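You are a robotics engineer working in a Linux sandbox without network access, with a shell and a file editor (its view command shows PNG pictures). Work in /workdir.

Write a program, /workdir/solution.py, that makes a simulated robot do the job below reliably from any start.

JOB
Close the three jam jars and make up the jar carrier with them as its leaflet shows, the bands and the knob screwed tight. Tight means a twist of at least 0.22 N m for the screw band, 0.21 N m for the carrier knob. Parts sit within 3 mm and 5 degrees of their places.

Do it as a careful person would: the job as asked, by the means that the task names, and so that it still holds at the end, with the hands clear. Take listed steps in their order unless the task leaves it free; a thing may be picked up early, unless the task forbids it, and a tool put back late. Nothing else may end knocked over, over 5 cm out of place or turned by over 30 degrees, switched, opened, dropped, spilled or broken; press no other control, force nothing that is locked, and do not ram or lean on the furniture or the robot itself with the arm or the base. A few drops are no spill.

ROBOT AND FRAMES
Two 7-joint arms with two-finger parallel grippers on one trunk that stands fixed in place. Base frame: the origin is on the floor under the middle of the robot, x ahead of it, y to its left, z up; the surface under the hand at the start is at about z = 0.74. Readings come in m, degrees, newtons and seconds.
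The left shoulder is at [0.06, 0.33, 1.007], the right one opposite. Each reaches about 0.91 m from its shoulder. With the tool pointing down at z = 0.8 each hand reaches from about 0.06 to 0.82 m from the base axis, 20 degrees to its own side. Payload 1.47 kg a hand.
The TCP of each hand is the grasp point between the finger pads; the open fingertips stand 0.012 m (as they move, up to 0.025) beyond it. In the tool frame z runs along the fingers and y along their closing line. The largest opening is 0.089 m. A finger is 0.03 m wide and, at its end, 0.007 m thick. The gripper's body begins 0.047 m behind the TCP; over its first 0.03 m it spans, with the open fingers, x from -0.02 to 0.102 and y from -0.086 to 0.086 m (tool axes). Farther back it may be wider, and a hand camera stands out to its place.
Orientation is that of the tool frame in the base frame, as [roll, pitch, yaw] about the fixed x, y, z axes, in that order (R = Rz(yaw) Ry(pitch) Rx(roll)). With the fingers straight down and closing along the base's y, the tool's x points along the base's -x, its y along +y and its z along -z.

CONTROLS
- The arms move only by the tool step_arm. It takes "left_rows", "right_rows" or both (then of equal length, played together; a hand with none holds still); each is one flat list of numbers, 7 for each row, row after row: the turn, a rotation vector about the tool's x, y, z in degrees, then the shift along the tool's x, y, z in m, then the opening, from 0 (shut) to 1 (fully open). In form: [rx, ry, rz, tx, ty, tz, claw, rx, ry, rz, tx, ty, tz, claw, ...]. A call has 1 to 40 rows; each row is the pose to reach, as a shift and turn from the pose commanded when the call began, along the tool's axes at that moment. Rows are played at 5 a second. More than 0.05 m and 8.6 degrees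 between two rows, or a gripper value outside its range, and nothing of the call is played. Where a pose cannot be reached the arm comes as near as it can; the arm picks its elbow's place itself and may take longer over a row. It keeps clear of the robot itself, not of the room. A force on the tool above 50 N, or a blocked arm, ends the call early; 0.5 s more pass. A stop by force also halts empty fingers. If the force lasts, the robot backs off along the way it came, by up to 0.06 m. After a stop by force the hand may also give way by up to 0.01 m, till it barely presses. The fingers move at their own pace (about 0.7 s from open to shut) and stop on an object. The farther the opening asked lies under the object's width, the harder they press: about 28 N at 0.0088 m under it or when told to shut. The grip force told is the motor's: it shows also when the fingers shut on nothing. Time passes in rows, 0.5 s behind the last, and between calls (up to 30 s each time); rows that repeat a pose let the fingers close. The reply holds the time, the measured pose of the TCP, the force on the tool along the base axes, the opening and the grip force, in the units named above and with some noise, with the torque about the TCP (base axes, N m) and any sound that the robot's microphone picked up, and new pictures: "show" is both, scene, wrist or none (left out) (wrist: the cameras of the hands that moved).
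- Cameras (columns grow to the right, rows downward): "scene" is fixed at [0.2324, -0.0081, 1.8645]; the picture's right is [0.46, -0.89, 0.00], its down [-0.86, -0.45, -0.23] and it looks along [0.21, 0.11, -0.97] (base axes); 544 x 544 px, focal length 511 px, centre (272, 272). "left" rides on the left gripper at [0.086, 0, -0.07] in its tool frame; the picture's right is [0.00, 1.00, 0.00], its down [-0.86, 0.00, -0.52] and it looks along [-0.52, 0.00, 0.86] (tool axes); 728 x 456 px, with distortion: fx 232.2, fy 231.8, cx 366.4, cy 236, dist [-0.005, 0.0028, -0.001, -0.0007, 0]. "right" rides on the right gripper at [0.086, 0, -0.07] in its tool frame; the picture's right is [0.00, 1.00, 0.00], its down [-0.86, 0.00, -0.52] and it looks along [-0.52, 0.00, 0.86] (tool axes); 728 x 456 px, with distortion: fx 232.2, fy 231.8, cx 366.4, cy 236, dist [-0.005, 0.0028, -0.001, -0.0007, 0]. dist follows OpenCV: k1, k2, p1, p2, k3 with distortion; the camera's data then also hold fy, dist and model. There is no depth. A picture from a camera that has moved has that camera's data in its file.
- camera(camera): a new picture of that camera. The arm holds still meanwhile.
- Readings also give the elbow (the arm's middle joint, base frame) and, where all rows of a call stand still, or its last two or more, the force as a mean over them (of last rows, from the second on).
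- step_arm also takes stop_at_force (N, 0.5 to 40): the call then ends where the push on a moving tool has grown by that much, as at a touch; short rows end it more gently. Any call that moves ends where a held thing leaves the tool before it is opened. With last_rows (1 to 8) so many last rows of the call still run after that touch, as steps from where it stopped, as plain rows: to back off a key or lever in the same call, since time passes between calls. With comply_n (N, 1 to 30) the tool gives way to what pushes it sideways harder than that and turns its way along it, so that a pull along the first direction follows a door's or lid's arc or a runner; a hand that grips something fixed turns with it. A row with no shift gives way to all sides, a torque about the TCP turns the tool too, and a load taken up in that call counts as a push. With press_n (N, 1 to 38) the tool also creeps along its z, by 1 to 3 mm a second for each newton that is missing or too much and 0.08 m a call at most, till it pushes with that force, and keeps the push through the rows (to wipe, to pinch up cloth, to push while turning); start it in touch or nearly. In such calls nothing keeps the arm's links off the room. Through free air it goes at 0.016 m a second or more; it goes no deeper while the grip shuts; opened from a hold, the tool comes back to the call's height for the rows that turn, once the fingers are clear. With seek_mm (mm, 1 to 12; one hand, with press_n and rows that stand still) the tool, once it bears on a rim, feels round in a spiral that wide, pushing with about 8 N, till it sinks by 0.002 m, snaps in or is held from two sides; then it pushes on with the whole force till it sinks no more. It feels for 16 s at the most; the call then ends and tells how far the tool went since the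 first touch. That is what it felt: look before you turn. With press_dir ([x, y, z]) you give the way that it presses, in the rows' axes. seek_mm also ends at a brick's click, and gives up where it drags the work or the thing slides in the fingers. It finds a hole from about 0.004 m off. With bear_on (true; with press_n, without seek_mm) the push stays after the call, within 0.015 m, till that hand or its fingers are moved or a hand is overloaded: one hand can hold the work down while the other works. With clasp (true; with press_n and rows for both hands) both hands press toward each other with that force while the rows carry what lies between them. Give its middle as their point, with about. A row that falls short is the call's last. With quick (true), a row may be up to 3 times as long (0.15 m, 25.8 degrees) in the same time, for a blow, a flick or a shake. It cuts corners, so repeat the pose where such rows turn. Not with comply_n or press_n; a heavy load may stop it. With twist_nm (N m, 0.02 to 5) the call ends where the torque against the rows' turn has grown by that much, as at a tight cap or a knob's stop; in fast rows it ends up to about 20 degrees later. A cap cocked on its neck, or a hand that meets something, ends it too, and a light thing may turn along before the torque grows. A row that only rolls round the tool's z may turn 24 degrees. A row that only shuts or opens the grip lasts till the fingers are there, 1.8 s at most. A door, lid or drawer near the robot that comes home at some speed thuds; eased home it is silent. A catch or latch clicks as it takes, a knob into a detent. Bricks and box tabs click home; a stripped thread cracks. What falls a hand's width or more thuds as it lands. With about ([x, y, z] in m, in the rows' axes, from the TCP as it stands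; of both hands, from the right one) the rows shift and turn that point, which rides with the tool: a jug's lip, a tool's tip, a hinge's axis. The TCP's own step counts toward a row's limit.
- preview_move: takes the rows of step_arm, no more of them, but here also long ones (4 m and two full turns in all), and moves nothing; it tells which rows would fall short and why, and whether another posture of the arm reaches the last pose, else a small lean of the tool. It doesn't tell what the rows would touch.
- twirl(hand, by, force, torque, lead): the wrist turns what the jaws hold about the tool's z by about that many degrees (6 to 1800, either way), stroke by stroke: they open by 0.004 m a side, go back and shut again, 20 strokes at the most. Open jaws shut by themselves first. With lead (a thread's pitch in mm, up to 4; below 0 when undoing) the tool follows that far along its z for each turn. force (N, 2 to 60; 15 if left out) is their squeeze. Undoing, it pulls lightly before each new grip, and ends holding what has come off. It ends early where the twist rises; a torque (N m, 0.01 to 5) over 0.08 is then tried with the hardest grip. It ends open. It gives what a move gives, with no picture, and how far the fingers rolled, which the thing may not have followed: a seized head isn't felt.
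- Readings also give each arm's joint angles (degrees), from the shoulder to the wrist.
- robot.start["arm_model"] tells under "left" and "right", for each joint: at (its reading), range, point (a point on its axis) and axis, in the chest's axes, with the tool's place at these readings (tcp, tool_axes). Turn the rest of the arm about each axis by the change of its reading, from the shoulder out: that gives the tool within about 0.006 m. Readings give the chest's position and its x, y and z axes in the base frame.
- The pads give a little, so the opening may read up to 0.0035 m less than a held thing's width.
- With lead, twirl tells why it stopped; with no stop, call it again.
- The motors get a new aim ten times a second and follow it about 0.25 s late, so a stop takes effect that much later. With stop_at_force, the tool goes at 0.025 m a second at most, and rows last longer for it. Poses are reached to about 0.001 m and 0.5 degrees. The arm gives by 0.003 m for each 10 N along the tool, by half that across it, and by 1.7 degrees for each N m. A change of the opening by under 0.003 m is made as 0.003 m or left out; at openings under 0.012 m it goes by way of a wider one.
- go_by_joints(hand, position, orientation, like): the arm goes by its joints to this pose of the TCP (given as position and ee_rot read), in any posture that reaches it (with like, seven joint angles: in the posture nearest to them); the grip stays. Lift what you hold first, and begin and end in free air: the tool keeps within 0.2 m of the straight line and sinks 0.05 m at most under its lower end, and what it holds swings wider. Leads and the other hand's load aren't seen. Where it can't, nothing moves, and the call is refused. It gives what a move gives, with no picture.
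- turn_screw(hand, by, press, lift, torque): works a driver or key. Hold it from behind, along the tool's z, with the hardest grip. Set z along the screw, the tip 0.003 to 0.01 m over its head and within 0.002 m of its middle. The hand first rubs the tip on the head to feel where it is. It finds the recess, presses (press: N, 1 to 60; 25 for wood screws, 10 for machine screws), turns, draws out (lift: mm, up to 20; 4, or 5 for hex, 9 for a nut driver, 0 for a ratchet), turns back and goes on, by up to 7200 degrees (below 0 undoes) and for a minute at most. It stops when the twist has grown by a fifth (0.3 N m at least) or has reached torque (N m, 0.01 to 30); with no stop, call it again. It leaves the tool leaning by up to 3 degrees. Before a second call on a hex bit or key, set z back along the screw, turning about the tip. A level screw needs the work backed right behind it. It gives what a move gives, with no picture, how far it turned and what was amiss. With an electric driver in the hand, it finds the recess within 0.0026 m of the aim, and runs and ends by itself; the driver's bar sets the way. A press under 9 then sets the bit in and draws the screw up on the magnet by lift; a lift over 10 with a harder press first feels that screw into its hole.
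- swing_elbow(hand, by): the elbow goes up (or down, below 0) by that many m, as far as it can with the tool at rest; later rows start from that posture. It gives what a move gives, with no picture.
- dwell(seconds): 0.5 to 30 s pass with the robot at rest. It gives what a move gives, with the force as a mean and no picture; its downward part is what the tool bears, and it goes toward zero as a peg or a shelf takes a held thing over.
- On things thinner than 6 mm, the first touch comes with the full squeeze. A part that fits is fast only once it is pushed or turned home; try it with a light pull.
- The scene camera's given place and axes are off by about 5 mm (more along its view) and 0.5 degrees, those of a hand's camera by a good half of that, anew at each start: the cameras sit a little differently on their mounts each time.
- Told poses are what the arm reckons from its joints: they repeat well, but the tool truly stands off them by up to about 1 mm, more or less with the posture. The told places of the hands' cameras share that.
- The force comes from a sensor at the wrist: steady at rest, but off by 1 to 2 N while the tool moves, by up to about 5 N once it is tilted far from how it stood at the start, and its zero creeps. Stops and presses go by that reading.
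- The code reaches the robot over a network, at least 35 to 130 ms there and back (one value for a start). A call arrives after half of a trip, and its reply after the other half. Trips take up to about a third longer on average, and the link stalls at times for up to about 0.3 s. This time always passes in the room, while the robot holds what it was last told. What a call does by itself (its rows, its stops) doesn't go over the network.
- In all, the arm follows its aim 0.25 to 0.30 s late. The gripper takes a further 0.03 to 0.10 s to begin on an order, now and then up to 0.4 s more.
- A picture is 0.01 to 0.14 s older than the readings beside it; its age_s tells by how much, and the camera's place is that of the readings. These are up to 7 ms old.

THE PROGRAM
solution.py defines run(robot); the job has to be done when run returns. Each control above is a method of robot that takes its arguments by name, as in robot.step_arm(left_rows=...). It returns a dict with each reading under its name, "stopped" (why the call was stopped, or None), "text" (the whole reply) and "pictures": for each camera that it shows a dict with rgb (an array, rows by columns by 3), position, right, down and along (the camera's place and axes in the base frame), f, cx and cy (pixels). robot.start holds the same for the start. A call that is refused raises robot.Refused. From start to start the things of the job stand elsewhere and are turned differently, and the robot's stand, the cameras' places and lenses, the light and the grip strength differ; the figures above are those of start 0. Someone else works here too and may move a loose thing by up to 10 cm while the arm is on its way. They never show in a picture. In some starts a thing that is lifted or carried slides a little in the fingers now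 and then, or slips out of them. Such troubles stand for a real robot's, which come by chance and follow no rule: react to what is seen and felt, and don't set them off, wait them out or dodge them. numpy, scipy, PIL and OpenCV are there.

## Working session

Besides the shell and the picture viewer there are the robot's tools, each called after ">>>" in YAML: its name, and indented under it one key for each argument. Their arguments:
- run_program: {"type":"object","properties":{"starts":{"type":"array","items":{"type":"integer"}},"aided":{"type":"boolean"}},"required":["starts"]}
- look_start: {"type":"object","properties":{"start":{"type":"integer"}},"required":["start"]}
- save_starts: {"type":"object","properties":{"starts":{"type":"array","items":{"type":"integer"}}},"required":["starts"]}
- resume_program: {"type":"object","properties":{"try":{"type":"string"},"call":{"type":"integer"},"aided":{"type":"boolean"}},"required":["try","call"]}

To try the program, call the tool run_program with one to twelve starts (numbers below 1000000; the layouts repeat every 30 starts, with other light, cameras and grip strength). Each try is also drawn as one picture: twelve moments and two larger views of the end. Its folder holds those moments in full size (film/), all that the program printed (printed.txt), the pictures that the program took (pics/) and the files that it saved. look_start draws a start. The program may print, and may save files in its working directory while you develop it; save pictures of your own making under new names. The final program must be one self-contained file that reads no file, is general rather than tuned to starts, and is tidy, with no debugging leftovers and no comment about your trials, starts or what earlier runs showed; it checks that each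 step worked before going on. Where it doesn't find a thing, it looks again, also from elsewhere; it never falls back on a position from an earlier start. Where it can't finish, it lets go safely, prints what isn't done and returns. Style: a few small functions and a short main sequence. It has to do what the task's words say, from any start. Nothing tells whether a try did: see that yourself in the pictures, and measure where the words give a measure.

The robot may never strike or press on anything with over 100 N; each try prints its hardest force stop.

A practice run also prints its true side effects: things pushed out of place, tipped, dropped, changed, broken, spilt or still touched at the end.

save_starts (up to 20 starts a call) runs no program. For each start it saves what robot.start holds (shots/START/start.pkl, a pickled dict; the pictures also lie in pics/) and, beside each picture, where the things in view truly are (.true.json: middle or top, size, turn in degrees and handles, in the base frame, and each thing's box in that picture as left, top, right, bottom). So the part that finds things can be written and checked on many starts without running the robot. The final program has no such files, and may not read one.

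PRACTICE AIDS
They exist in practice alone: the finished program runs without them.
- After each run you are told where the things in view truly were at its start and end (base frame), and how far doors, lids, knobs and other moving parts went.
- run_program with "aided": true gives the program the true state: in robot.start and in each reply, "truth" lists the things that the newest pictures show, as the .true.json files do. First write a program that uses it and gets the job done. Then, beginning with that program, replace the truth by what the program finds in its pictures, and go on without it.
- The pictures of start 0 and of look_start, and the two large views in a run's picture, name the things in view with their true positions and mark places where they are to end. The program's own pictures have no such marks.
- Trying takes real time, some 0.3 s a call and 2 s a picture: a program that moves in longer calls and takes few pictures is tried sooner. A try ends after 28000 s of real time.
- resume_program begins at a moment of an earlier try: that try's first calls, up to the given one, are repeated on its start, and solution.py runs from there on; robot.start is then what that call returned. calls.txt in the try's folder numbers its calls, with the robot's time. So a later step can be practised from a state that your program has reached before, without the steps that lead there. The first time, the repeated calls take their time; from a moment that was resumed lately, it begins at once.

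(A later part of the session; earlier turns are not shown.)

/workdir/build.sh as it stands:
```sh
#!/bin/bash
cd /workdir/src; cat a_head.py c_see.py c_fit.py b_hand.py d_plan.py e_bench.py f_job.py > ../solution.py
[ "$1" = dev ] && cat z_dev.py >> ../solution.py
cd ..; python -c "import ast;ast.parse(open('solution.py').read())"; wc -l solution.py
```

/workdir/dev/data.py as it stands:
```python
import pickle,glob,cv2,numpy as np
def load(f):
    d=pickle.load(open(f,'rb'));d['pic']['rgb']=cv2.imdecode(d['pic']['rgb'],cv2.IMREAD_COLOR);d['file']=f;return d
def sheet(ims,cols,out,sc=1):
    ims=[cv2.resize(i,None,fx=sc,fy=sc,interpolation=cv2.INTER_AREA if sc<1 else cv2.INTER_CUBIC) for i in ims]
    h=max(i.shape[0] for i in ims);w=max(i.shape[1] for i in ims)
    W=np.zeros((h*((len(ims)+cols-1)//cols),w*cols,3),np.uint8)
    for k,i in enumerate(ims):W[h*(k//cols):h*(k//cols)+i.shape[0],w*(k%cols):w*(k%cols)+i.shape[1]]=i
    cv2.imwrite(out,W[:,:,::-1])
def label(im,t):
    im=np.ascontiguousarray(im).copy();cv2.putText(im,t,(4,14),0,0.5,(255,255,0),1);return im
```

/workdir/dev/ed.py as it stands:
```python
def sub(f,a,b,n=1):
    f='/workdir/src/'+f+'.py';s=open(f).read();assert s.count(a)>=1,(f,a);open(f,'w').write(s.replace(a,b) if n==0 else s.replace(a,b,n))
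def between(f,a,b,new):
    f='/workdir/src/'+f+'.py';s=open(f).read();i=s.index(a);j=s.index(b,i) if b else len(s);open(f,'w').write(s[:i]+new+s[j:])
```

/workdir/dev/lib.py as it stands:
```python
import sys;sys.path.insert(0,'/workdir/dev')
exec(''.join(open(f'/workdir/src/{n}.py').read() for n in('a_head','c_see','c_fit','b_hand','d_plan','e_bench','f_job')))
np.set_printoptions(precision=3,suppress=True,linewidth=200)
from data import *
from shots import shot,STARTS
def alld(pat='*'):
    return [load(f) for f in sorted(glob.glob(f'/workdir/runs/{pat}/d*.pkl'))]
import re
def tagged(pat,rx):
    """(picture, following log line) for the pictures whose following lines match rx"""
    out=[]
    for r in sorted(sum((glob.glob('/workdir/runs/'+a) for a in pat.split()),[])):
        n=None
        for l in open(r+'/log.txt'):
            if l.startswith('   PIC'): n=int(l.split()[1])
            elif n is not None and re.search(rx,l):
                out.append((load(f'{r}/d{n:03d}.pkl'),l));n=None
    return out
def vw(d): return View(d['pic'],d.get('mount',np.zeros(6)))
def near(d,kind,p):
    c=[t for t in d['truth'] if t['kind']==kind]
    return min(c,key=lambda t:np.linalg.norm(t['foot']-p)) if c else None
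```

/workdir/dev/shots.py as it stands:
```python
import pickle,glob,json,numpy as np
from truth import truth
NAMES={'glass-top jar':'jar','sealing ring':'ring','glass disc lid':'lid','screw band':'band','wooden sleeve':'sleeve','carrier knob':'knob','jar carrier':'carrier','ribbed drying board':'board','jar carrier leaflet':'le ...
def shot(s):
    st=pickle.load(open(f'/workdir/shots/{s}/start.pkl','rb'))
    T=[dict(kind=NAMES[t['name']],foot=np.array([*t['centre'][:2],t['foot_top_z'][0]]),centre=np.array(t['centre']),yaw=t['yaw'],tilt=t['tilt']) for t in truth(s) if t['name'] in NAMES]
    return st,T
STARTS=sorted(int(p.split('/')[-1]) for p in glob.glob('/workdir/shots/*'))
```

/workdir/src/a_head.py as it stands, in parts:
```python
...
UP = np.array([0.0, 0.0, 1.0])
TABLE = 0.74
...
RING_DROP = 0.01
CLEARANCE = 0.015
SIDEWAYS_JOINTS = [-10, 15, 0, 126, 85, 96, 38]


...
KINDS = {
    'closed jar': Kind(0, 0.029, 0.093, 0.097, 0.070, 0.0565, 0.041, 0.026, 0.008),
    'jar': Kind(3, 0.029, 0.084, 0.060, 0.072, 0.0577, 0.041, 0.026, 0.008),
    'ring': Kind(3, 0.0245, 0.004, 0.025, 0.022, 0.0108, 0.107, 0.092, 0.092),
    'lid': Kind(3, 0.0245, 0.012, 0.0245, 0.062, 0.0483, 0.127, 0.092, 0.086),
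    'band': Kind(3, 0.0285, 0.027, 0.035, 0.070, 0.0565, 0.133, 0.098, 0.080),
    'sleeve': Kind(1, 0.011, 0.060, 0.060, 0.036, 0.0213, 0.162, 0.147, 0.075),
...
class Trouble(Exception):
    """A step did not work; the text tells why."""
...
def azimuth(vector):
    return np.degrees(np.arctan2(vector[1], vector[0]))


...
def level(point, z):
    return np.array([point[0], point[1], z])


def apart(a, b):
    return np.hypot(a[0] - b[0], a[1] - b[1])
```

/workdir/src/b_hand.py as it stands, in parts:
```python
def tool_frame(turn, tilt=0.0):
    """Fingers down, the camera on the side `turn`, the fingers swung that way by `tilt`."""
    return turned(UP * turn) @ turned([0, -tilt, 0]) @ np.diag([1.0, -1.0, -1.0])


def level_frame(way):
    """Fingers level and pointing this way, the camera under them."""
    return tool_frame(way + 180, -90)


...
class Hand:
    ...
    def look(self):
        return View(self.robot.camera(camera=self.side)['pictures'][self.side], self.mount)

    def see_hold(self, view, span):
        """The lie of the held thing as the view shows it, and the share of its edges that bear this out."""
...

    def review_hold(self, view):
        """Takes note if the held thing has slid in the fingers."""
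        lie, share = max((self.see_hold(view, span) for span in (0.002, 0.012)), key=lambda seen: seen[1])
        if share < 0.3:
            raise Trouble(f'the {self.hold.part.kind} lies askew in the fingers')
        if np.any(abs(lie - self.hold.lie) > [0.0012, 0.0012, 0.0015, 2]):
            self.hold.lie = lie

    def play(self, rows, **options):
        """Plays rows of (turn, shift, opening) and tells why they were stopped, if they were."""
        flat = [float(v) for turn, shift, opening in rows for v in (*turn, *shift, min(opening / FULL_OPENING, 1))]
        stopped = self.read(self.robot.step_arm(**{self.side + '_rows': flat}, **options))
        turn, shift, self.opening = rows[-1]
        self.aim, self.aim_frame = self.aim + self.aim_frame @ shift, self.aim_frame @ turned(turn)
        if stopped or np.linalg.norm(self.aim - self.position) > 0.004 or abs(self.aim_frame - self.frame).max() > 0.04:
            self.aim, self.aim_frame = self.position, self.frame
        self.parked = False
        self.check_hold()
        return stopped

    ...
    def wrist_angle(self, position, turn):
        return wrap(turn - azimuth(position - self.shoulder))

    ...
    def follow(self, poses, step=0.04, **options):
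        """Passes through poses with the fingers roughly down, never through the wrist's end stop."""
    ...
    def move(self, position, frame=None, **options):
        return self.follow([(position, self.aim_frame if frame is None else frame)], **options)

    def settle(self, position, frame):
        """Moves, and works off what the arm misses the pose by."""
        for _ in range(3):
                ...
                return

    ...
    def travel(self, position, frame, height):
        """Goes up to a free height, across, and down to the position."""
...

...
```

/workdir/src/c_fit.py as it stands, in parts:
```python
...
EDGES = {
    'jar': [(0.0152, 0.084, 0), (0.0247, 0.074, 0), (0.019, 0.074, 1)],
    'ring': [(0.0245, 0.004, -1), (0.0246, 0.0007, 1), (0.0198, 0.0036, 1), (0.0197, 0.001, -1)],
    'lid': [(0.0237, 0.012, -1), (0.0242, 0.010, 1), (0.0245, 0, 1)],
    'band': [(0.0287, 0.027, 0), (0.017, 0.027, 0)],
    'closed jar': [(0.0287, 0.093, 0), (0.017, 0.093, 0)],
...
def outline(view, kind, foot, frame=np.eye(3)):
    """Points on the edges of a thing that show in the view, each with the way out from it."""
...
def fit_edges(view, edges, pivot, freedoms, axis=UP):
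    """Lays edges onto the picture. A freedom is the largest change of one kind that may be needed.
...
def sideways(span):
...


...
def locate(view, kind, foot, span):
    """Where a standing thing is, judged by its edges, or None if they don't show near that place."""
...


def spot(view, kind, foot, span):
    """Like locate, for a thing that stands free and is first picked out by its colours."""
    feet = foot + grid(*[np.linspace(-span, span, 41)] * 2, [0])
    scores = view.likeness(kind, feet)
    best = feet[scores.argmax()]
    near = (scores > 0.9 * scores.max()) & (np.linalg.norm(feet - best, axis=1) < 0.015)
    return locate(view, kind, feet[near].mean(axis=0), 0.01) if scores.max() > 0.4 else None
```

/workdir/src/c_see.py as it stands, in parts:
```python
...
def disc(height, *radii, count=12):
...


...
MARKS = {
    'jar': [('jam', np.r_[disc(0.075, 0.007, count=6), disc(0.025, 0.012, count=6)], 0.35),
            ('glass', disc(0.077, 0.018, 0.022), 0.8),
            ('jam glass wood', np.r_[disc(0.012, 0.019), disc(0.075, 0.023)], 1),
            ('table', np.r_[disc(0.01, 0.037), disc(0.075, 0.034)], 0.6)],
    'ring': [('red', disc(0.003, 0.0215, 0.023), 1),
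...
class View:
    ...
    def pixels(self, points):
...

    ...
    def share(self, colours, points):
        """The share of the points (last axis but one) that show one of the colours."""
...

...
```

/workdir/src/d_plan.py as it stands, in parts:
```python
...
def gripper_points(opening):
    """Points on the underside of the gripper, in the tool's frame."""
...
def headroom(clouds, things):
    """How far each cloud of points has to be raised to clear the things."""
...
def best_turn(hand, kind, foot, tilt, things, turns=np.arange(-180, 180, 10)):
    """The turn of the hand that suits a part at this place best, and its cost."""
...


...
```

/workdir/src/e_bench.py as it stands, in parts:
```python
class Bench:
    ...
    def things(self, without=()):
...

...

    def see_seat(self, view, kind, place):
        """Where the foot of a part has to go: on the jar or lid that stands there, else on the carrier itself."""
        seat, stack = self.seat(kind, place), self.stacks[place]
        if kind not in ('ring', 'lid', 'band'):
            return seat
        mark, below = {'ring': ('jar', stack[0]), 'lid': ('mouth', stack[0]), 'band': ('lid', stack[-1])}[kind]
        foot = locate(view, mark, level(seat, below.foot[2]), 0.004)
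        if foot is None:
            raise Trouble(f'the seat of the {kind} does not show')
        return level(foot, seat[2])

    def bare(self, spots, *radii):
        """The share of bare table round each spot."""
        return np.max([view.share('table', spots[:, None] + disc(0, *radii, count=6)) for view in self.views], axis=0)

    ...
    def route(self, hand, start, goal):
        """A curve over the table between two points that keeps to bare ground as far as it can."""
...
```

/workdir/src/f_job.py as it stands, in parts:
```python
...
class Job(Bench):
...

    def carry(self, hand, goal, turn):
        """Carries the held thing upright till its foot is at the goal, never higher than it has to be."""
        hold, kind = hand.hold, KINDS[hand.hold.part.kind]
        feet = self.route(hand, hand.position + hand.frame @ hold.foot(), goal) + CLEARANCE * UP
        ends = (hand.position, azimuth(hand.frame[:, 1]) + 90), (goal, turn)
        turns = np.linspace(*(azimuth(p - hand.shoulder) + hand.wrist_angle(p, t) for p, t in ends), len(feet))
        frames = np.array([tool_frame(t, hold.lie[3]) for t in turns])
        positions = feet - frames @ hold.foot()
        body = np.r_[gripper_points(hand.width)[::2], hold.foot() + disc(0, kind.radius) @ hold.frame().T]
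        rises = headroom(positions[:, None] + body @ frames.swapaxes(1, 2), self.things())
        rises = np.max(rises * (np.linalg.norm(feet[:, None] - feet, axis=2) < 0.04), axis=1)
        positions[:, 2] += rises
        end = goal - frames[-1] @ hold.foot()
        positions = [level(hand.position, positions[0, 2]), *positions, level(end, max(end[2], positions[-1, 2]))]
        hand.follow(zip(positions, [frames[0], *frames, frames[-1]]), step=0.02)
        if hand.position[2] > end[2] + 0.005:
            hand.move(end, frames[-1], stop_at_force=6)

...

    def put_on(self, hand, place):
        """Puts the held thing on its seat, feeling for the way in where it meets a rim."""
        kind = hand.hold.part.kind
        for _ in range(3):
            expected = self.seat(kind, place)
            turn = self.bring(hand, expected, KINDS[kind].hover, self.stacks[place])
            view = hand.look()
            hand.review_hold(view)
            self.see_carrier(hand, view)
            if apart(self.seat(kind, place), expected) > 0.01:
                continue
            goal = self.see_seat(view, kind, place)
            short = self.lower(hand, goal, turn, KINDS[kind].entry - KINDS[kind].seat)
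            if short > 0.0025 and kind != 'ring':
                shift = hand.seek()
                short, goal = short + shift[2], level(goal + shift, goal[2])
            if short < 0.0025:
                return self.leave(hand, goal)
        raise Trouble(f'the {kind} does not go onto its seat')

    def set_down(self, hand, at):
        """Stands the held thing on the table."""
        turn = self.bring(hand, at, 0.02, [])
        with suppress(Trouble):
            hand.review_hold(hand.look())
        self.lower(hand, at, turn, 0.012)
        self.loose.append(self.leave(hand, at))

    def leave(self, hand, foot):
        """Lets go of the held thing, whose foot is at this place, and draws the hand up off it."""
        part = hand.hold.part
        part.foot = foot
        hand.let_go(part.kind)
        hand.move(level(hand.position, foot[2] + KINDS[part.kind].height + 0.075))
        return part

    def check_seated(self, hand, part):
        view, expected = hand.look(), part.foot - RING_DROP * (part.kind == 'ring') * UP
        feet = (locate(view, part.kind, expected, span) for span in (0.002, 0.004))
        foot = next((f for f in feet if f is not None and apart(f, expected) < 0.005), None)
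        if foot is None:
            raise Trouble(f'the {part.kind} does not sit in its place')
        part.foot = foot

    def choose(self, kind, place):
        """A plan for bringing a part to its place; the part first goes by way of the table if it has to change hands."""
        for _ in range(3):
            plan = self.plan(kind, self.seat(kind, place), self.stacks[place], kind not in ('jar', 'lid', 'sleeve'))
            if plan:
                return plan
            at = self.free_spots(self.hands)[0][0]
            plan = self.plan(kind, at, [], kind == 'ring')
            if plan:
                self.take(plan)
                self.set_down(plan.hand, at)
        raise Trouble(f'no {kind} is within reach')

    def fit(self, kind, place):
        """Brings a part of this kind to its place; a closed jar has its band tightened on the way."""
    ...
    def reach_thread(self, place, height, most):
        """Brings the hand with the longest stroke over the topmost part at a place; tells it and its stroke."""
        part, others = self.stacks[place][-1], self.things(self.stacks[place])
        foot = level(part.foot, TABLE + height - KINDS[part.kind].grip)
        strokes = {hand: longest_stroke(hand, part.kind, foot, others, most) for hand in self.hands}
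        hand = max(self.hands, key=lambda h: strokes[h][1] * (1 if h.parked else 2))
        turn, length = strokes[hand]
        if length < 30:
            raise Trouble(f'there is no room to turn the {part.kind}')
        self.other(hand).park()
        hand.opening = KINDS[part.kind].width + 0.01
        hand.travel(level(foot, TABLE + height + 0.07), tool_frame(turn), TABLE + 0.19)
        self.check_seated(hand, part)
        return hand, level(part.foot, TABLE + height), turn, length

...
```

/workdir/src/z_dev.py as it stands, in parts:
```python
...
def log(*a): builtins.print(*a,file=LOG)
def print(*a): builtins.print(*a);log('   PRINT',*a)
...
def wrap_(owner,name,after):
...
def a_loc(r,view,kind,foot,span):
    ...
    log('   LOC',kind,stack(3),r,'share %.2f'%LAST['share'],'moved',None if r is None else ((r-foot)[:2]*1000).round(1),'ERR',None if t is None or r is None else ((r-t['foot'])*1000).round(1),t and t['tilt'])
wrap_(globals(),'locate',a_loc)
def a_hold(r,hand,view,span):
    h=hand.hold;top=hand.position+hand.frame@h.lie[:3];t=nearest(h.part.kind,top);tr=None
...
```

View /workdir/t.png

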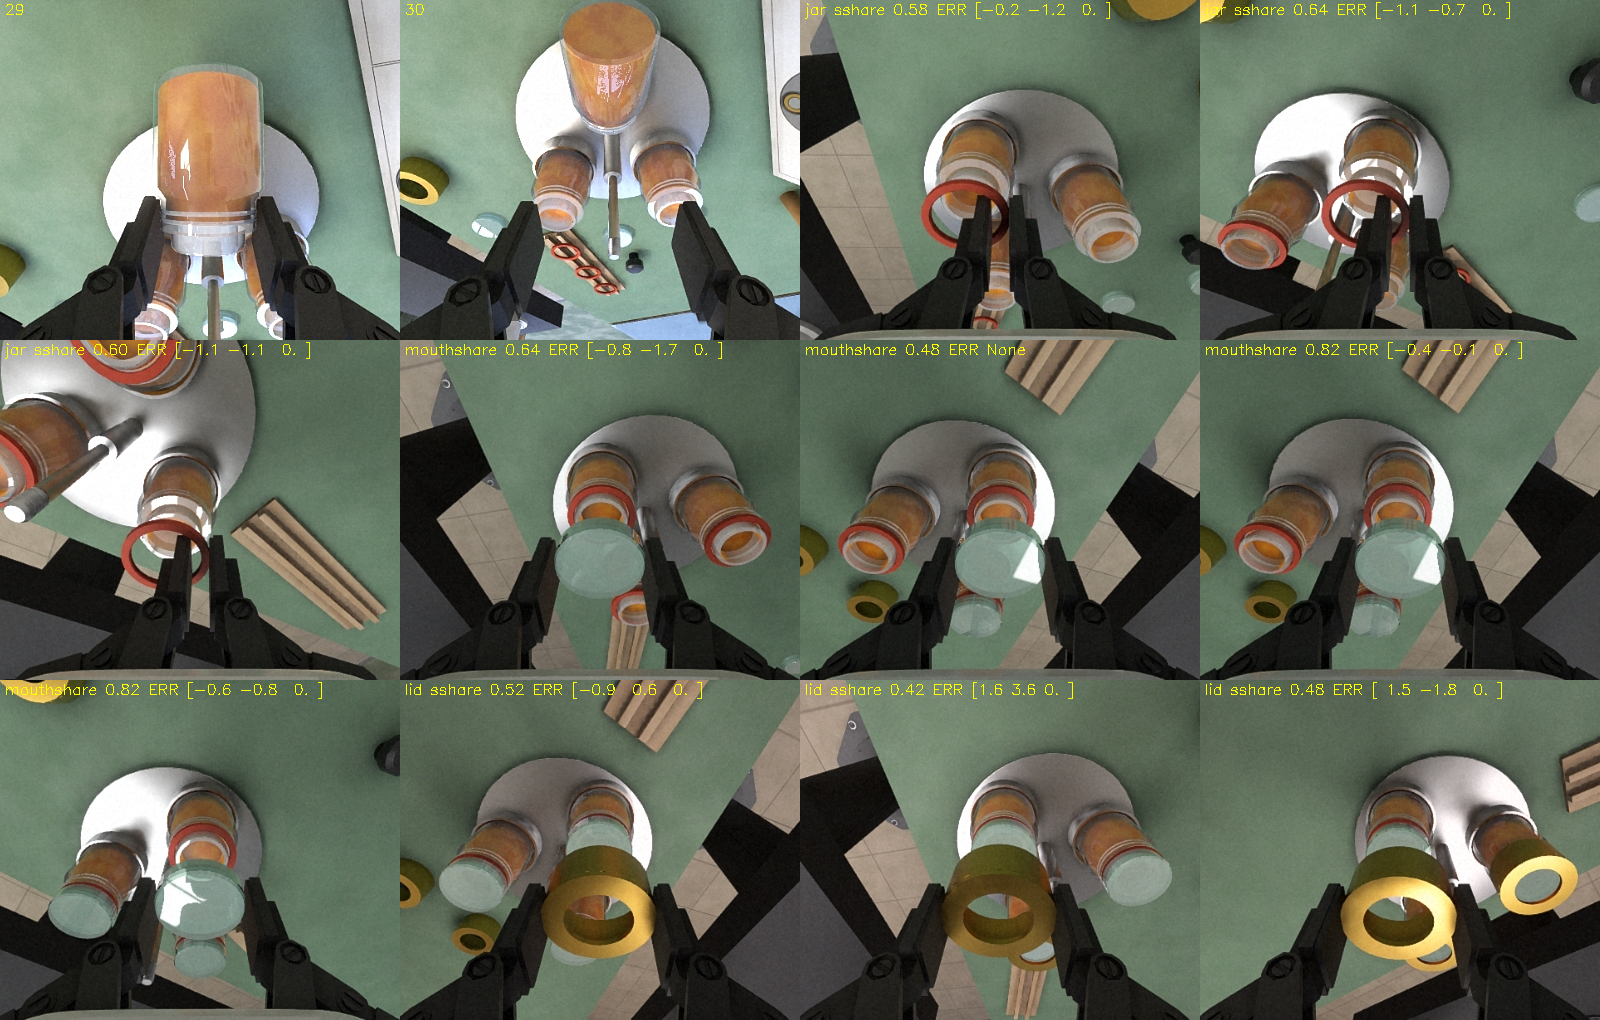

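```bash
cd /workdir && cat > dev/s1.py <<'E'
import re,glob,sys,numpy as np,collections
D=collections.defaultdict(list)
for f in sum((glob.glob(f'/workdir/runs/{a}/log.txt') for a in sys.argv[1:]),[]):
    for l in open(f):
        m=re.match(r'   (LOC|HOLD) (closed jar|\w+) (\w+)\S* (.*)share (\S+)',l)
        if m and not(m[1]=='HOLD' and m[4].startswith('0.012')):
            e=re.search(r'ERR \[ *(\S+) +(\S+)',l)
            D[m[1],m[3],m[2]].append((float(m[5]),np.hypot(float(e[1]),float(e[2])) if e else 0))
for k in sorted(D):
    a=np.array(D[k]);print(*k,len(a),'share low',np.sort(a[:,0])[:5],'med',np.median(a[:,0]),'err',np.percentile(a[:,1],[50,90,100]).round(1))
E
python dev/s1.py '021*' '026*'
```

```text
HOLD grasp band 20 share low [0.79 0.81 0.88 0.92 0.93] med 0.95 err [0. 0. 0.]
HOLD grasp closed jar 3 share low [0.56 0.69 0.72] med 0.69 err [0. 0. 0.]
HOLD grasp jar 36 share low [0.67 0.74 0.76 0.76 0.77] med 0.84 err [0. 0. 0.]
HOLD grasp knob 6 share low [0.77 0.78 0.8  0.81 0.84] med 0.805 err [0. 0. 0.]
HOLD grasp lid 26 share low [0.7  0.72 0.75 0.77 0.77] med 0.8200000000000001 err [0. 0. 0.]
HOLD grasp ring 35 share low [0.68 0.71 0.71 0.73 0.73] med 0.77 err [0. 0. 0.]
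HOLD grasp sleeve 6 share low [0.91 0.91 0.91 0.94 0.94] med 0.925 err [0. 0. 0.]
HOLD review_hold band 85 share low [0.53 0.55 0.55 0.56 0.56] med 0.75 err [0. 0. 0.]
HOLD review_hold closed jar 9 share low [0.6  0.68 0.69 0.69 0.71] med 0.71 err [0. 0. 0.]
HOLD review_hold jar 35 share low [0.21 0.59 0.65 0.67 0.67] med 0.84 err [0. 0. 0.]
HOLD review_hold knob 6 share low [0.77 0.78 0.81 0.83 0.83] med 0.8200000000000001 err [0. 0. 0.]
HOLD review_hold lid 28 share low [0.63 0.66 0.7  0.72 0.73] med 0.83 err [0. 0. 0.]
HOLD review_hold ring 36 share low [0.67 0.68 0.71 0.74 0.74] med 0.82 err [0. 0. 0.]
HOLD review_hold sleeve 6 share low [0.83 0.87 0.89 0.9  0.93] med 0.895 err [0. 0. 0.]
LOC check_seated band 40 share low [0.51 0.64 0.64 0.65 0.68] med 0.79 err [0.6 1.3 2.7]
LOC check_seated closed jar 3 share low [0.77 0.77 0.81] med 0.77 err [0.9 1.3 1.4]
LOC check_seated jar 36 share low [0.28 0.41 0.62 0.79 0.79] med 0.88 err [ 0.7  1.1 16.9]
LOC check_seated knob 7 share low [0.66 0.67 0.73 0.73 0.75] med 0.73 err [0.9 1.4 1.6]
LOC check_seated lid 22 share low [0.42 0.43 0.46 0.47 0.57] med 0.64 err [0.8 1.9 4.9]
LOC check_seated ring 28 share low [0.55 0.6  0.62 0.66 0.66] med 0.71 err [0.7 1.4 1.6]
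LOC check_seated sleeve 6 share low [0.57 0.59 0.63 0.68 0.78] med 0.655 err [0.9 1.  1. ]
LOC see_carrier carrier 156 share low [0.13 0.48 0.55 0.55 0.55] med 0.66 err [0.6 1.1 1.5]
LOC see_seat jar 32 share low [0.2  0.26 0.28 0.31 0.58] med 0.77 err [0.7 1.3 1.6]
LOC see_seat lid 20 share low [0.35 0.36 0.39 0.4  0.42] med 0.47 err [2.3 4.  4.2]
LOC see_seat mouth 25 share low [0.18 0.21 0.48 0.55 0.58] med 0.76 err [0.6 1.  1.9]
LOC spot band 20 share low [0.47 0.85 0.96 0.97 0.99] med 1.0 err [0.7 1.5 2. ]
LOC spot carrier 1 share low [0.77] med 0.77 err [1.4 1.4 1.4]
LOC spot closed jar 3 share low [0.65 0.81 0.81] med 0.81 err [1.8 2.  2.1]
LOC spot jar 37 share low [0.85 0.86 0.88 0.9  0.9 ] med 0.97 err [0.7 1.1 1.2]
LOC spot knob 6 share low [0.73 0.78 0.81 0.81 0.86] med 0.81 err [0.8 1.7 1.7]
LOC spot lid 26 share low [0.38 0.45 0.45 0.47 0.48] med 0.56 err [0.6 1.6 2.7]
LOC spot ring 35 share low [0.84 0.88 0.89 0.89 0.89] med 0.93 err [0.7 1.4 1.7]
LOC spot sleeve 6 share low [0.96 0.97 0.97 0.99 0.99] med 0.98 err [0.3 0.7 0.8]
LOC take band 20 share low [0.67 0.92 0.99 0.99 0.99] med 1.0 err [0.7 1.4 1.8]
LOC take closed jar 3 share low [0.53 0.59 0.69] med 0.59 err [2.  2.4 2.5]
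LOC take jar 37 share low [0.   0.8  0.83 0.84 0.87] med 0.9 err [0.6 1.1 1.3]
LOC take knob 6 share low [0.67 0.72 0.72 0.75 0.75] med 0.735 err [0.7 1.7 2. ]
LOC take lid 26 share low [0.53 0.55 0.6  0.61 0.62] med 0.71 err [0.8 1.3 1.8]
LOC take ring 35 share low [0.77 0.79 0.81 0.81 0.82] med 0.85 err [0.8 1.6 1.8]
LOC take sleeve 6 share low [0.91 0.94 0.96 0.96 0.97] med 0.96 err [0.5 0.7 0.7]
```

```bash
cd /workdir && cat > dev/s2.py <<'E'
from lib import *
import lib
A=tagged('021* 020*',r'LOC lid see_seat');B=tagged('021* 020* 026*',r'LOC lid check_seated')
rng=np.random.default_rng(0)
V={'lid':[(r,z+0.078,s) for r,z,s in EDGES['lid']],
 'ringlow':[(0.0246,0.0745,1),(0.0245,0.078,1)],
 'ring+top':[(0.0246,0.0745,1),(0.0245,0.078,1),(0.0237,0.090,-1)],
 'ring+top2':[(0.0246,0.0745,1),(0.0245,0.078,1),(0.0237,0.090,-1),(0.0242,0.088,1)],
 'r1+top':[(0.0246,0.0745,1),(0.0237,0.090,-1)],
 'r1+top3':[(0.0246,0.0745,1),(0.0243,0.089,-1)],
 }
for name,L in(('see_seat',A),('check',B)):
  items=[]
  for d,l in L:
    m=re.search(r'\[ *(\S+) +(\S+) +\S+ *\] share',l)
    if not m: continue
    t=near(d,'jar',np.array([float(m[1]),float(m[2]),0.748]));items.append((vw(d),t['foot']))
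  for k,e in V.items():
    EDGES['x']=e;R=[]
    for v,f in items:
      for _ in range(3):
        p=f+np.r_[rng.uniform(-0.0015,0.0015,2),0]
        c,s=fit_edges(v,outline(v,'x',p),p,sideways(0.003));out=(v.eye-f)*[1,1,0];out/=np.linalg.norm(out)
        R.append((apart(p+c[:3],f)*1000,s,(p+c[:3]-f)@out*1000))
    R=np.array(R);print(name,k,len(items),'err',np.percentile(R[:,0],[50,90,100]).round(1),'share',np.percentile(R[:,1],[0,10,50]).round(2),'toward cam',np.median(R[:,2]).round(1))
ims=[]
for d,l in A[:4]+B[:4]:
    v=vw(d);m=re.search(r'\[ *(\S+) +(\S+) +\S+ *\] share',l);f=near(d,'jar',np.array([float(m[1]),float(m[2]),0.748]))['foot']
    c=v.pixels(f+0.083*UP).astype(int);im=cv2.resize(d['pic']['rgb'][c[1]-50:c[1]+50,c[0]-50:c[0]+50],None,fx=4,fy=4,interpolation=cv2.INTER_CUBIC)
    EDGES['x']=V['ring+top2']
    for p in v.pixels(outline(v,'x',f)[:,0]): cv2.circle(im,tuple(((p-c+50.5)*4).astype(int)),1,(0,0,255),-1)
    ims.append(im)
sheet(ims,4,'/workdir/t.png')
E
python dev/s2.py
```

```text
see_seat lid 32 err [1.6 2.8 5.1] share [0.35 0.43 0.56] toward cam 1.4
see_seat ringlow 32 err [2.3 3.7 4.5] share [0.4  0.53 0.67] toward cam -1.0
see_seat ring+top 32 err [1.8 3.7 4.6] share [0.33 0.38 0.51] toward cam 0.7
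see_seat ring+top2 32 err [1.9 3.9 4.4] share [0.28 0.38 0.48] toward cam 1.7
see_seat r1+top 32 err [1.6 3.9 4.4] share [0.32 0.42 0.59] toward cam 0.7
see_seat r1+top3 32 err [1.8 4.  4.4] share [0.45 0.46 0.61] toward cam 1.6
check lid 37 err [1.2 1.8 2.6] share [0.36 0.47 0.62] toward cam 0.4<string>:280: RuntimeWarning: Mean of empty slice.
numpy/_core/_methods.py:136: RuntimeWarning: invalid value encountered in divide
  ret = um.true_divide(
Traceback (most recent call last):
  File "/workdir/dev/s2.py", line 23, in <module>
    c,s=fit_edges(v,outline(v,'x',p),p,sideways(0.003));out=(v.eye-f)*[1,1,0];out/=np.linalg.norm(out)
        ~~~~~~~~~^^^^^^^^^^^^^^^^^^^^^^^^^^^^^^^^^^^^^^
  File "<string>", line 280, in fit_edges
  File "<string>", line 280, in <genexpr>
ValueError: cannot convert float NaN to integer
```

View /workdir/t.png

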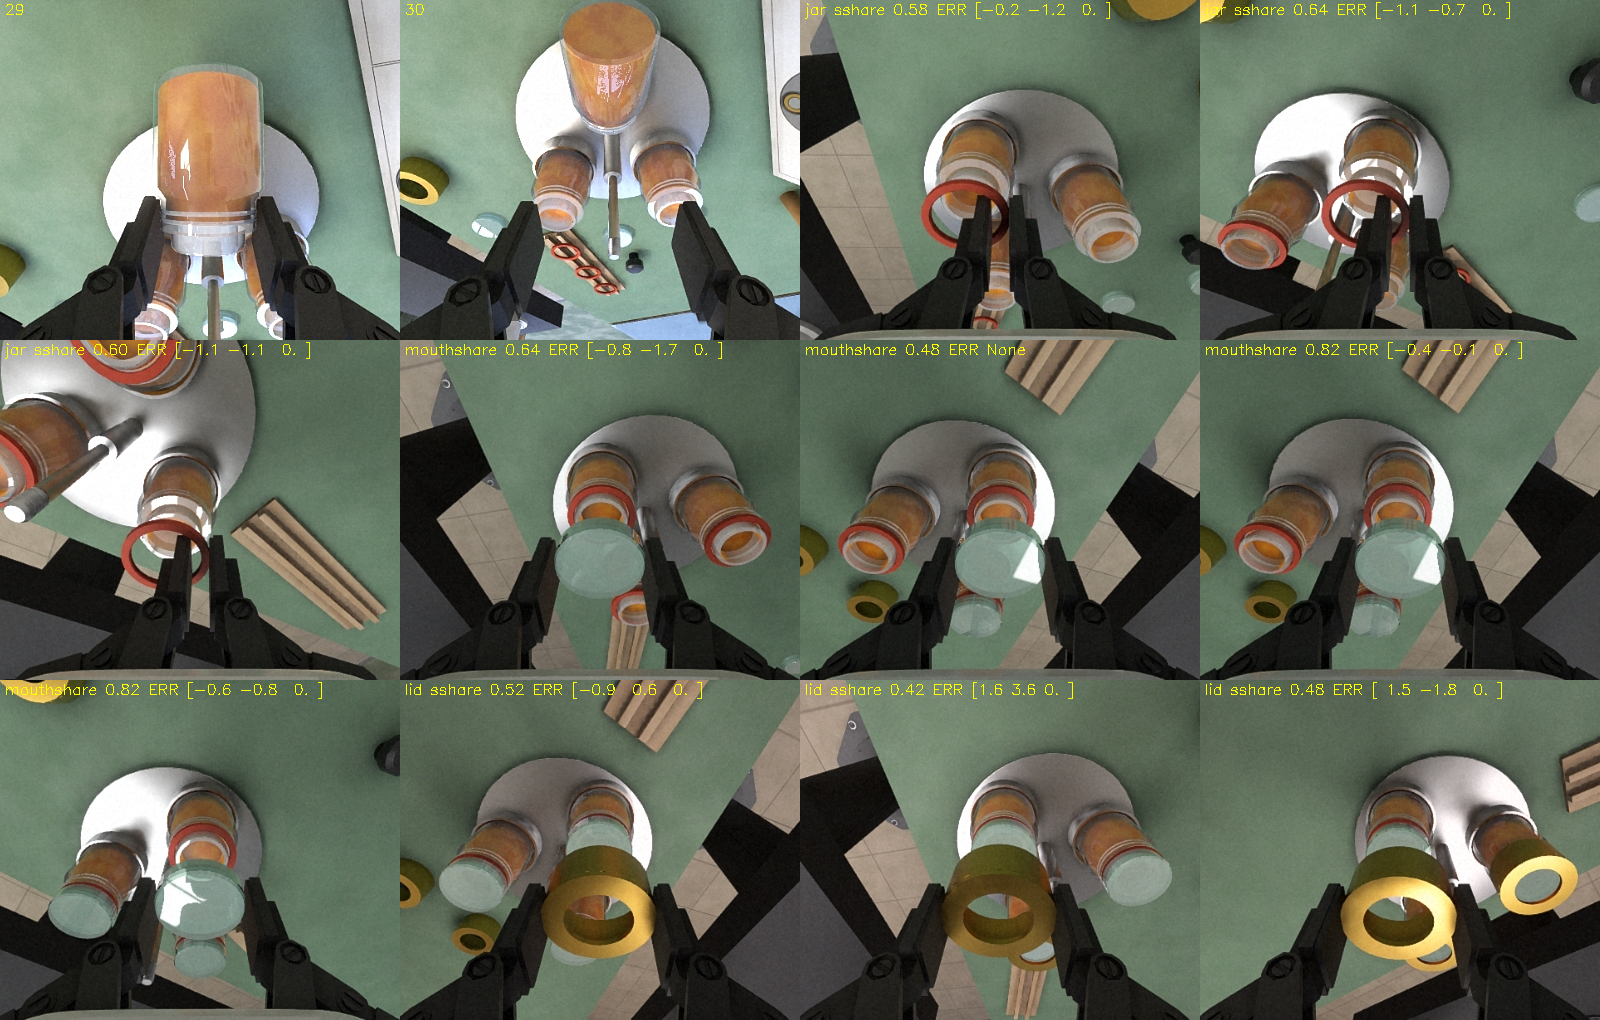

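```bash
cd /workdir && cat > dev/s3.py <<'E'
from lib import *
import collections
L=tagged('021* 020* 026*',r'LOC .* check_seated')
nxt={'jar':'ring','ring':'lid','lid':'band'}
Z={'jar':0.748,'ring':0.822,'lid':0.826,'band':0.820,'sleeve':0.815,'knob':0.882,'closed jar':0.748}
def marks(v,kind,f):
    return [round(float(v.share(c,f+p)),2) for c,p,a in MARKS[kind] if 'table' not in c]
D=collections.defaultdict(list)
for d,l in L:
    m=re.search(r'LOC (closed jar|\w+) \S+ \[ *(\S+) +(\S+) +(\S+) *\] share (\S+)',l)
    if not m: continue
    k=m[1];f=np.array([float(m[2]),float(m[3]),float(m[4])]);v=vw(d)
    D[k].append(marks(v,k,f)+[float(m[5])])
    if k in nxt:
        g=level(f,Z[nxt[k]]);c,s=fit_edges(v,outline(v,nxt[k],g),g,sideways(0.002))
        D['no '+nxt[k]].append(marks(v,nxt[k],g+c[:3])+[s])
for k,a in D.items():
    a=np.array(a);print(k,len(a));print('   ',np.percentile(a,[0,5,50,95,100],axis=0).T.round(2).tolist())
E
python dev/s3.py; grep -h CARRIER runs/021*/log.txt runs/026*/log.txt | awk '{print $NF}' | python -c "
import sys,numpy as np
a=np.array([float(x) for x in sys.stdin if x.strip()!='None']);print(len(a),np.percentile(abs(a),[50,90,99,100]))"
```

```text
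jar 51
    [[0.06, 0.16, 0.58, 0.64, 0.67], [0.84, 0.9, 0.99, 1.0, 1.0], [0.87, 0.88, 0.98, 1.0, 1.0], [0.62, 0.79, 0.88, 0.94, 0.97]]
no ring 51
    [[0.0, 0.0, 0.0, 0.0, 0.0], [0.36, 0.37, 0.45, 0.55, 0.59]]
ring 43
    [[0.71, 0.71, 0.78, 0.87, 0.89], [0.55, 0.62, 0.71, 0.79, 0.81]]
no lid 43
    [[0.0, 0.0, 0.09, 0.18, 0.28], [0.2, 0.24, 0.32, 0.38, 0.41]]
lid 37
    [[0.98, 1.0, 1.0, 1.0, 1.0], [0.42, 0.43, 0.65, 0.89, 0.97]]
no band 37
    [[0.0, 0.0, 0.0, 0.0, 0.0], [0.0, 0.0, 0.0, 0.0, 0.0], [0.16, 0.17, 0.25, 0.32, 0.33]]
band 67
    [[0.29, 0.45, 0.75, 1.0, 1.0], [0.0, 0.0, 0.0, 0.0, 0.0], [0.51, 0.64, 0.8, 0.88, 0.91]]
sleeve 10
    [[0.63, 0.63, 0.76, 0.9, 0.9], [0.57, 0.58, 0.68, 0.79, 0.79]]
knob 10
    [[0.91, 0.93, 1.0, 1.0, 1.0], [0.66, 0.66, 0.73, 0.79, 0.8]]
closed jar 3
    [[0.71, 0.74, 1.0, 1.0, 1.0], [1.0, 1.0, 1.0, 1.0, 1.0], [0.77, 0.77, 0.77, 0.81, 0.81]]
156 [0.4   1.    2.145 2.2  ]
```

```bash
cd /workdir && PYTHONPATH=dev python - <<'E'
from ed import *
sub('a_head','0.0565, 0.133, 0.098','0.0565, 0.113, 0.098')
sub('b_hand','tool_frame(way + 180, -90)','tool_frame(way + 180, -89.5)')
between('b_hand','    def review_hold','    def play(','''    def review_hold(self, view):
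        """Takes note if the held thing has slid in the fingers."""
        hold = self.hold
        lie, share = max((self.see_hold(view, span) for span in (0.002, 0.012)), key=lambda seen: seen[1])
        if share < 0.45 or abs(self.width - KINDS[hold.part.kind].width) > 0.003:
            hold.lie[2] += SAG
            raise Trouble(f'the {hold.part.kind} lies askew in the fingers')
        if np.any(abs(lie - hold.lie) > [0.0012, 0.0012, 0.0015, 2]):
            hold.lie = lie

''')
sub('a_head','CLEARANCE = 0.015\n','CLEARANCE = 0.015\nSAG = 0.03\n')
sub('c_see',"""    'jar': [('jam', np.r_[disc(0.075, 0.007, count=6), disc(0.025, 0.012, count=6)], 0.35),
            ('glass', disc(0.077, 0.018, 0.022), 0.8),
""","""    'jar': [('glass', disc(0.077, 0.018, 0.022), 0.8),
            ('jam', np.r_[disc(0.075, 0.007, count=6), disc(0.025, 0.012, count=6)], 0.35),
""")
sub('c_fit','def spot(view','''def seated(view, kind, foot):
    """Where a part is that should be on its seat at this place, or None if it is not."""
    colours, points, _ = MARKS[kind][0]
    fits = [fit_edges(view, outline(view, kind, foot), foot, sideways(span)) for span in (0.002, 0.005)]
    change, share = max(fits, key=lambda fit: fit[1] - 30 * np.linalg.norm(fit[0]))
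    sure = share > 0.33 and share * view.share(colours, foot + change[:3] + points) > 0.16
    return foot + change[:3] if sure and np.linalg.norm(change) < 0.007 else None


def spot(view''')
between('e_bench','    def see_seat(','    def bare(','''    def see_seat(self, view, kind, place):
        """Where the foot of a part has to go: on the jar that stands there, else on the carrier itself."""
        seat = self.seat(kind, place)
        if kind not in ('ring', 'lid', 'band'):
            return seat
        jar = self.stacks[place][0]
        foot = None if kind == 'band' else locate(view, 'jar' if kind == 'ring' else 'mouth', jar.foot, 0.002)
        if foot is not None:
            jar.foot = foot
        return level(jar.foot, seat[2])

''')
between('f_job','    def carry(','    def put_on(','''    def carry(self, hand, goal, turn, halt=False):
        """Carries the held thing upright till its foot is at the goal, never higher than it has to be.

        With halt it stops short of the carrier."""
        hold, kind = hand.hold, KINDS[hand.hold.part.kind]
        feet = self.route(hand, hand.position + hand.frame @ hold.foot(), goal) + CLEARANCE * UP
        ends = (hand.position, azimuth(hand.frame[:, 1]) + 90), (goal, turn)
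        turns = np.linspace(*(azimuth(p - hand.shoulder) + hand.wrist_angle(p, t) for p, t in ends), len(feet))
        frames = np.array([tool_frame(t, hold.lie[3]) for t in turns])
        positions = feet - frames @ hold.foot()
        body = np.r_[gripper_points(hand.width)[::2], hold.foot() + disc(0, kind.radius) @ hold.frame().T]
        rises = headroom(positions[:, None] + body @ frames.swapaxes(1, 2), self.things())
        positions[:, 2] += np.max(rises * (np.linalg.norm(feet[:, None] - feet, axis=2) < 0.04), axis=1)
        poses = [(level(hand.position, positions[0, 2]), frames[0]), *zip(positions, frames)]
        end = goal - frames[-1] @ hold.foot()
        if halt:
            outside = np.flatnonzero(np.linalg.norm(feet - self.carrier.foot, axis=1) > 0.14)
            hand.follow(poses[:max(outside, default=-1) + 2], step=0.02)
        elif end[2] > positions[-1, 2] - 0.005:
            hand.follow([*poses, (end, frames[-1])], step=0.02)
        else:
            hand.follow(poses, step=0.02)
            hand.move(end, frames[-1], stop_at_force=6)

    def turn_at(self, hand, goal, below):
        """The turn of the hand for putting the held thing at the goal."""
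        kind = hand.hold.part.kind
        turn, cost = best_turn(hand, kind, goal, hand.hold.lie[3], self.things(below))
        if cost == np.inf:
            raise Trouble(f'this hand cannot bring the {kind} to its place')
        return turn

    def bring(self, hand, place):
        """Carries the held thing over its seat, looking at how it lies before it enters the carrier; tells the turn."""
        kind = hand.hold.part.kind
        seat = self.seat(kind, place)
        turn, hover = self.turn_at(hand, seat, self.stacks[place]), level(seat, TABLE + KINDS[kind].hover)
        self.carry(hand, hover, turn, halt=True)
        hand.review_hold(hand.look())
        self.carry(hand, hover, turn)
        return turn

    def lower(self, hand, goal, turn, entry):
        """Lowers the held thing upright till it bears on something; tells how far over the goal that is."""
        frame = tool_frame(turn, hand.hold.lie[3])
        position = goal - frame @ hand.hold.foot()
        hand.move(level(position, hand.position[2]), frame)
        hand.settle(position + (entry + 0.006) * UP, frame)
        hand.move(position - 0.005 * UP, frame, stop_at_force=2 if hand.hold.part.kind == 'ring' else 4)
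        return hand.position[2] - position[2]

''')
sub('f_job','turn = self.bring(hand, expected, KINDS[kind].hover, self.stacks[place])','turn = self.bring(hand, place)')
between('f_job','    def set_down(','    def leave(','''    def set_down(self, hand, at):
        """Puts the held thing on the table, feeling for it."""
        self.carry(hand, at + CLEARANCE * UP, self.turn_at(hand, at, []))
        hand.move(hand.position - (CLEARANCE + SAG) * UP, stop_at_force=3)
        self.loose.append(self.leave(hand, at))

''')
between('f_job','    def check_seated(','    def choose(','''    def check_seated(self, hand, part):
        foot = seated(hand.look(), part.kind, part.foot - RING_DROP * (part.kind == 'ring') * UP)
        if foot is None:
            raise Trouble(f'the {part.kind} does not sit in its place')
        part.foot = foot

''')
sub('f_job','''        part.foot = foot

    def choose''','''        part.foot = foot

    def choose''')
sub('f_job','''hand.travel(level(foot, TABLE + height + 0.07), tool_frame(turn), TABLE + 0.19)''','''hand.travel(level(foot, TABLE + height + 0.07), tool_frame(turn), TABLE + 0.18)''')
sub('z_dev',"wrap_(globals(),'locate',a_loc)","wrap_(globals(),'locate',a_loc)\nwrap_(globals(),'seated',lambda r,v,k,f:a_loc(r,v,k,f,0))")
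E
grep -n "RING_DROP" src/*.py; ./build.sh dev; python dev/p3.py 2>&1 | tail -5
```

```text
src/a_head.py:18:RING_DROP = 0.01
src/f_job.py:157:        foot = seated(hand.look(), part.kind, part.foot - RING_DROP * (part.kind == 'ring') * UP)
1205 solution.py
```

```bash
cd /workdir && cat dev/p3.py | head -30
```

```text
from lib import *
# survey check on logged runs: groups of pictures tagged survey
for r in sorted(sum((glob.glob('/workdir/runs/'+a) for a in sys.argv[1:]),[])):
    V=[];T={};n=0
    for f in sorted(glob.glob(r+'/d*.pkl')):
        d=load(f)
        if not d['tag'].startswith('survey'): V=[];T={};continue
        V.append(vw(d))
        for t in d['truth']: T[t['kind'],tuple(t['foot'].round(2))]=t
        if d['cam']=='scene':
            n+=1
            if n<=2:
              car=[t for t in T.values() if t['kind']=='carrier'][0]
              out=[]
              for k in KINDS:
                F=[t for t in find(V,k,BOARD_TOP*(k=='ring')) if apart(t.foot,car['foot'])>0.104]
                tr=[t for t in T.values() if t['kind']==k and apart(t['foot'],car['foot'])>0.1]
                for i,x in enumerate(F):
                    e=min([apart(x.foot,t['foot']) for t in tr] or [9])
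                    if e>0.012: out.append(f'FALSE {k}#{i}/{len(tr)} {x.foot[:2]}')
                for t in tr:
                    if min([apart(x.foot,t['foot']) for x in F] or [9])>0.012: out.append(f'MISS {k} {t["foot"][:2]} tilt {t["tilt"]}')
              print(r[14:],len(V),out)
            V=[];T={}
```

```bash
cd /workdir && sed -i "s/for k in KINDS:/for k in list(KINDS)[1:]:/" dev/p3.py && time python dev/p3.py '021*' '026*' | cut -c1-200
```

```text
021_start41 7 ['FALSE lid#3/3 [0.82 0.29]']
021_start42 7 ['FALSE lid#3/3 [0.796 0.354]', 'FALSE lid#4/3 [ 0.808 -0.03 ]']
021_start43 7 ['FALSE ring#3/3 [ 0.532 -0.134]', 'FALSE lid#3/3 [ 0.724 -0.102]', 'FALSE lid#4/3 [ 0.756 -0.214]', 'FALSE lid#5/3 [ 0.78  -0.322]', 'FALSE knob#1/1 [0.448 0.63 ]']
021_start43 7 ['FALSE lid#3/3 [0.816 0.278]', 'FALSE knob#1/1 [0.444 0.63 ]']
021_start44 7 ['FALSE ring#3/3 [ 0.352 -0.15 ]', 'FALSE ring#4/3 [ 0.372 -0.07 ]', 'FALSE lid#3/3 [ 0.668 -0.254]', 'FALSE sleeve#1/1 [ 0.62 -0.29]']
021_start44 7 []
021_start45 7 ['FALSE lid#3/3 [ 0.808 -0.198]']
021_start45 7 ['MISS ring [ 1.01  -0.903] tilt 90', 'FALSE lid#3/3 [ 0.808 -0.202]']
021_start46 7 ['FALSE lid#3/3 [ 0.764 -0.01 ]']
021_start47 7 ['FALSE lid#3/3 [0.812 0.338]', 'FALSE lid#4/3 [ 0.804 -0.046]']
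021_start47 7 ['MISS jar [0.514 0.178] tilt 90', 'FALSE lid#3/3 [0.808 0.338]', 'FALSE lid#4/3 [ 0.804 -0.046]', 'MISS band [0.097 0.019] tilt 90']
021_start48 7 ['FALSE lid#3/3 [ 0.408 -0.318]', 'FALSE lid#4/3 [0.792 0.134]']
021_start48 7 ['FALSE lid#3/3 [0.796 0.134]']
021_start49 7 ['FALSE lid#3/3 [0.752 0.194]']
021_start49 7 ['FALSE lid#3/3 [0.752 0.198]']
021_start60 7 ['FALSE lid#3/3 [ 0.716 -0.046]', 'FALSE lid#4/3 [0.736 0.338]']
021_start60 7 ['MISS ring [ 0.692 -0.04 ] tilt 90']
026_start45 7 ['FALSE lid#3/3 [ 0.804 -0.198]']
026_start45 7 ['FALSE lid#2/2 [ 0.808 -0.202]', 'FALSE lid#3/2 [0.38  0.058]']
026_start47 7 ['FALSE lid#3/3 [ 0.8   -0.046]', 'FALSE lid#4/3 [0.812 0.338]']
026_start47 7 ['FALSE lid#3/3 [0.808 0.338]', 'FALSE lid#4/3 [ 0.804 -0.046]']
real	0m51.823s
user	0m44.896s
sys	0m3.104s
```

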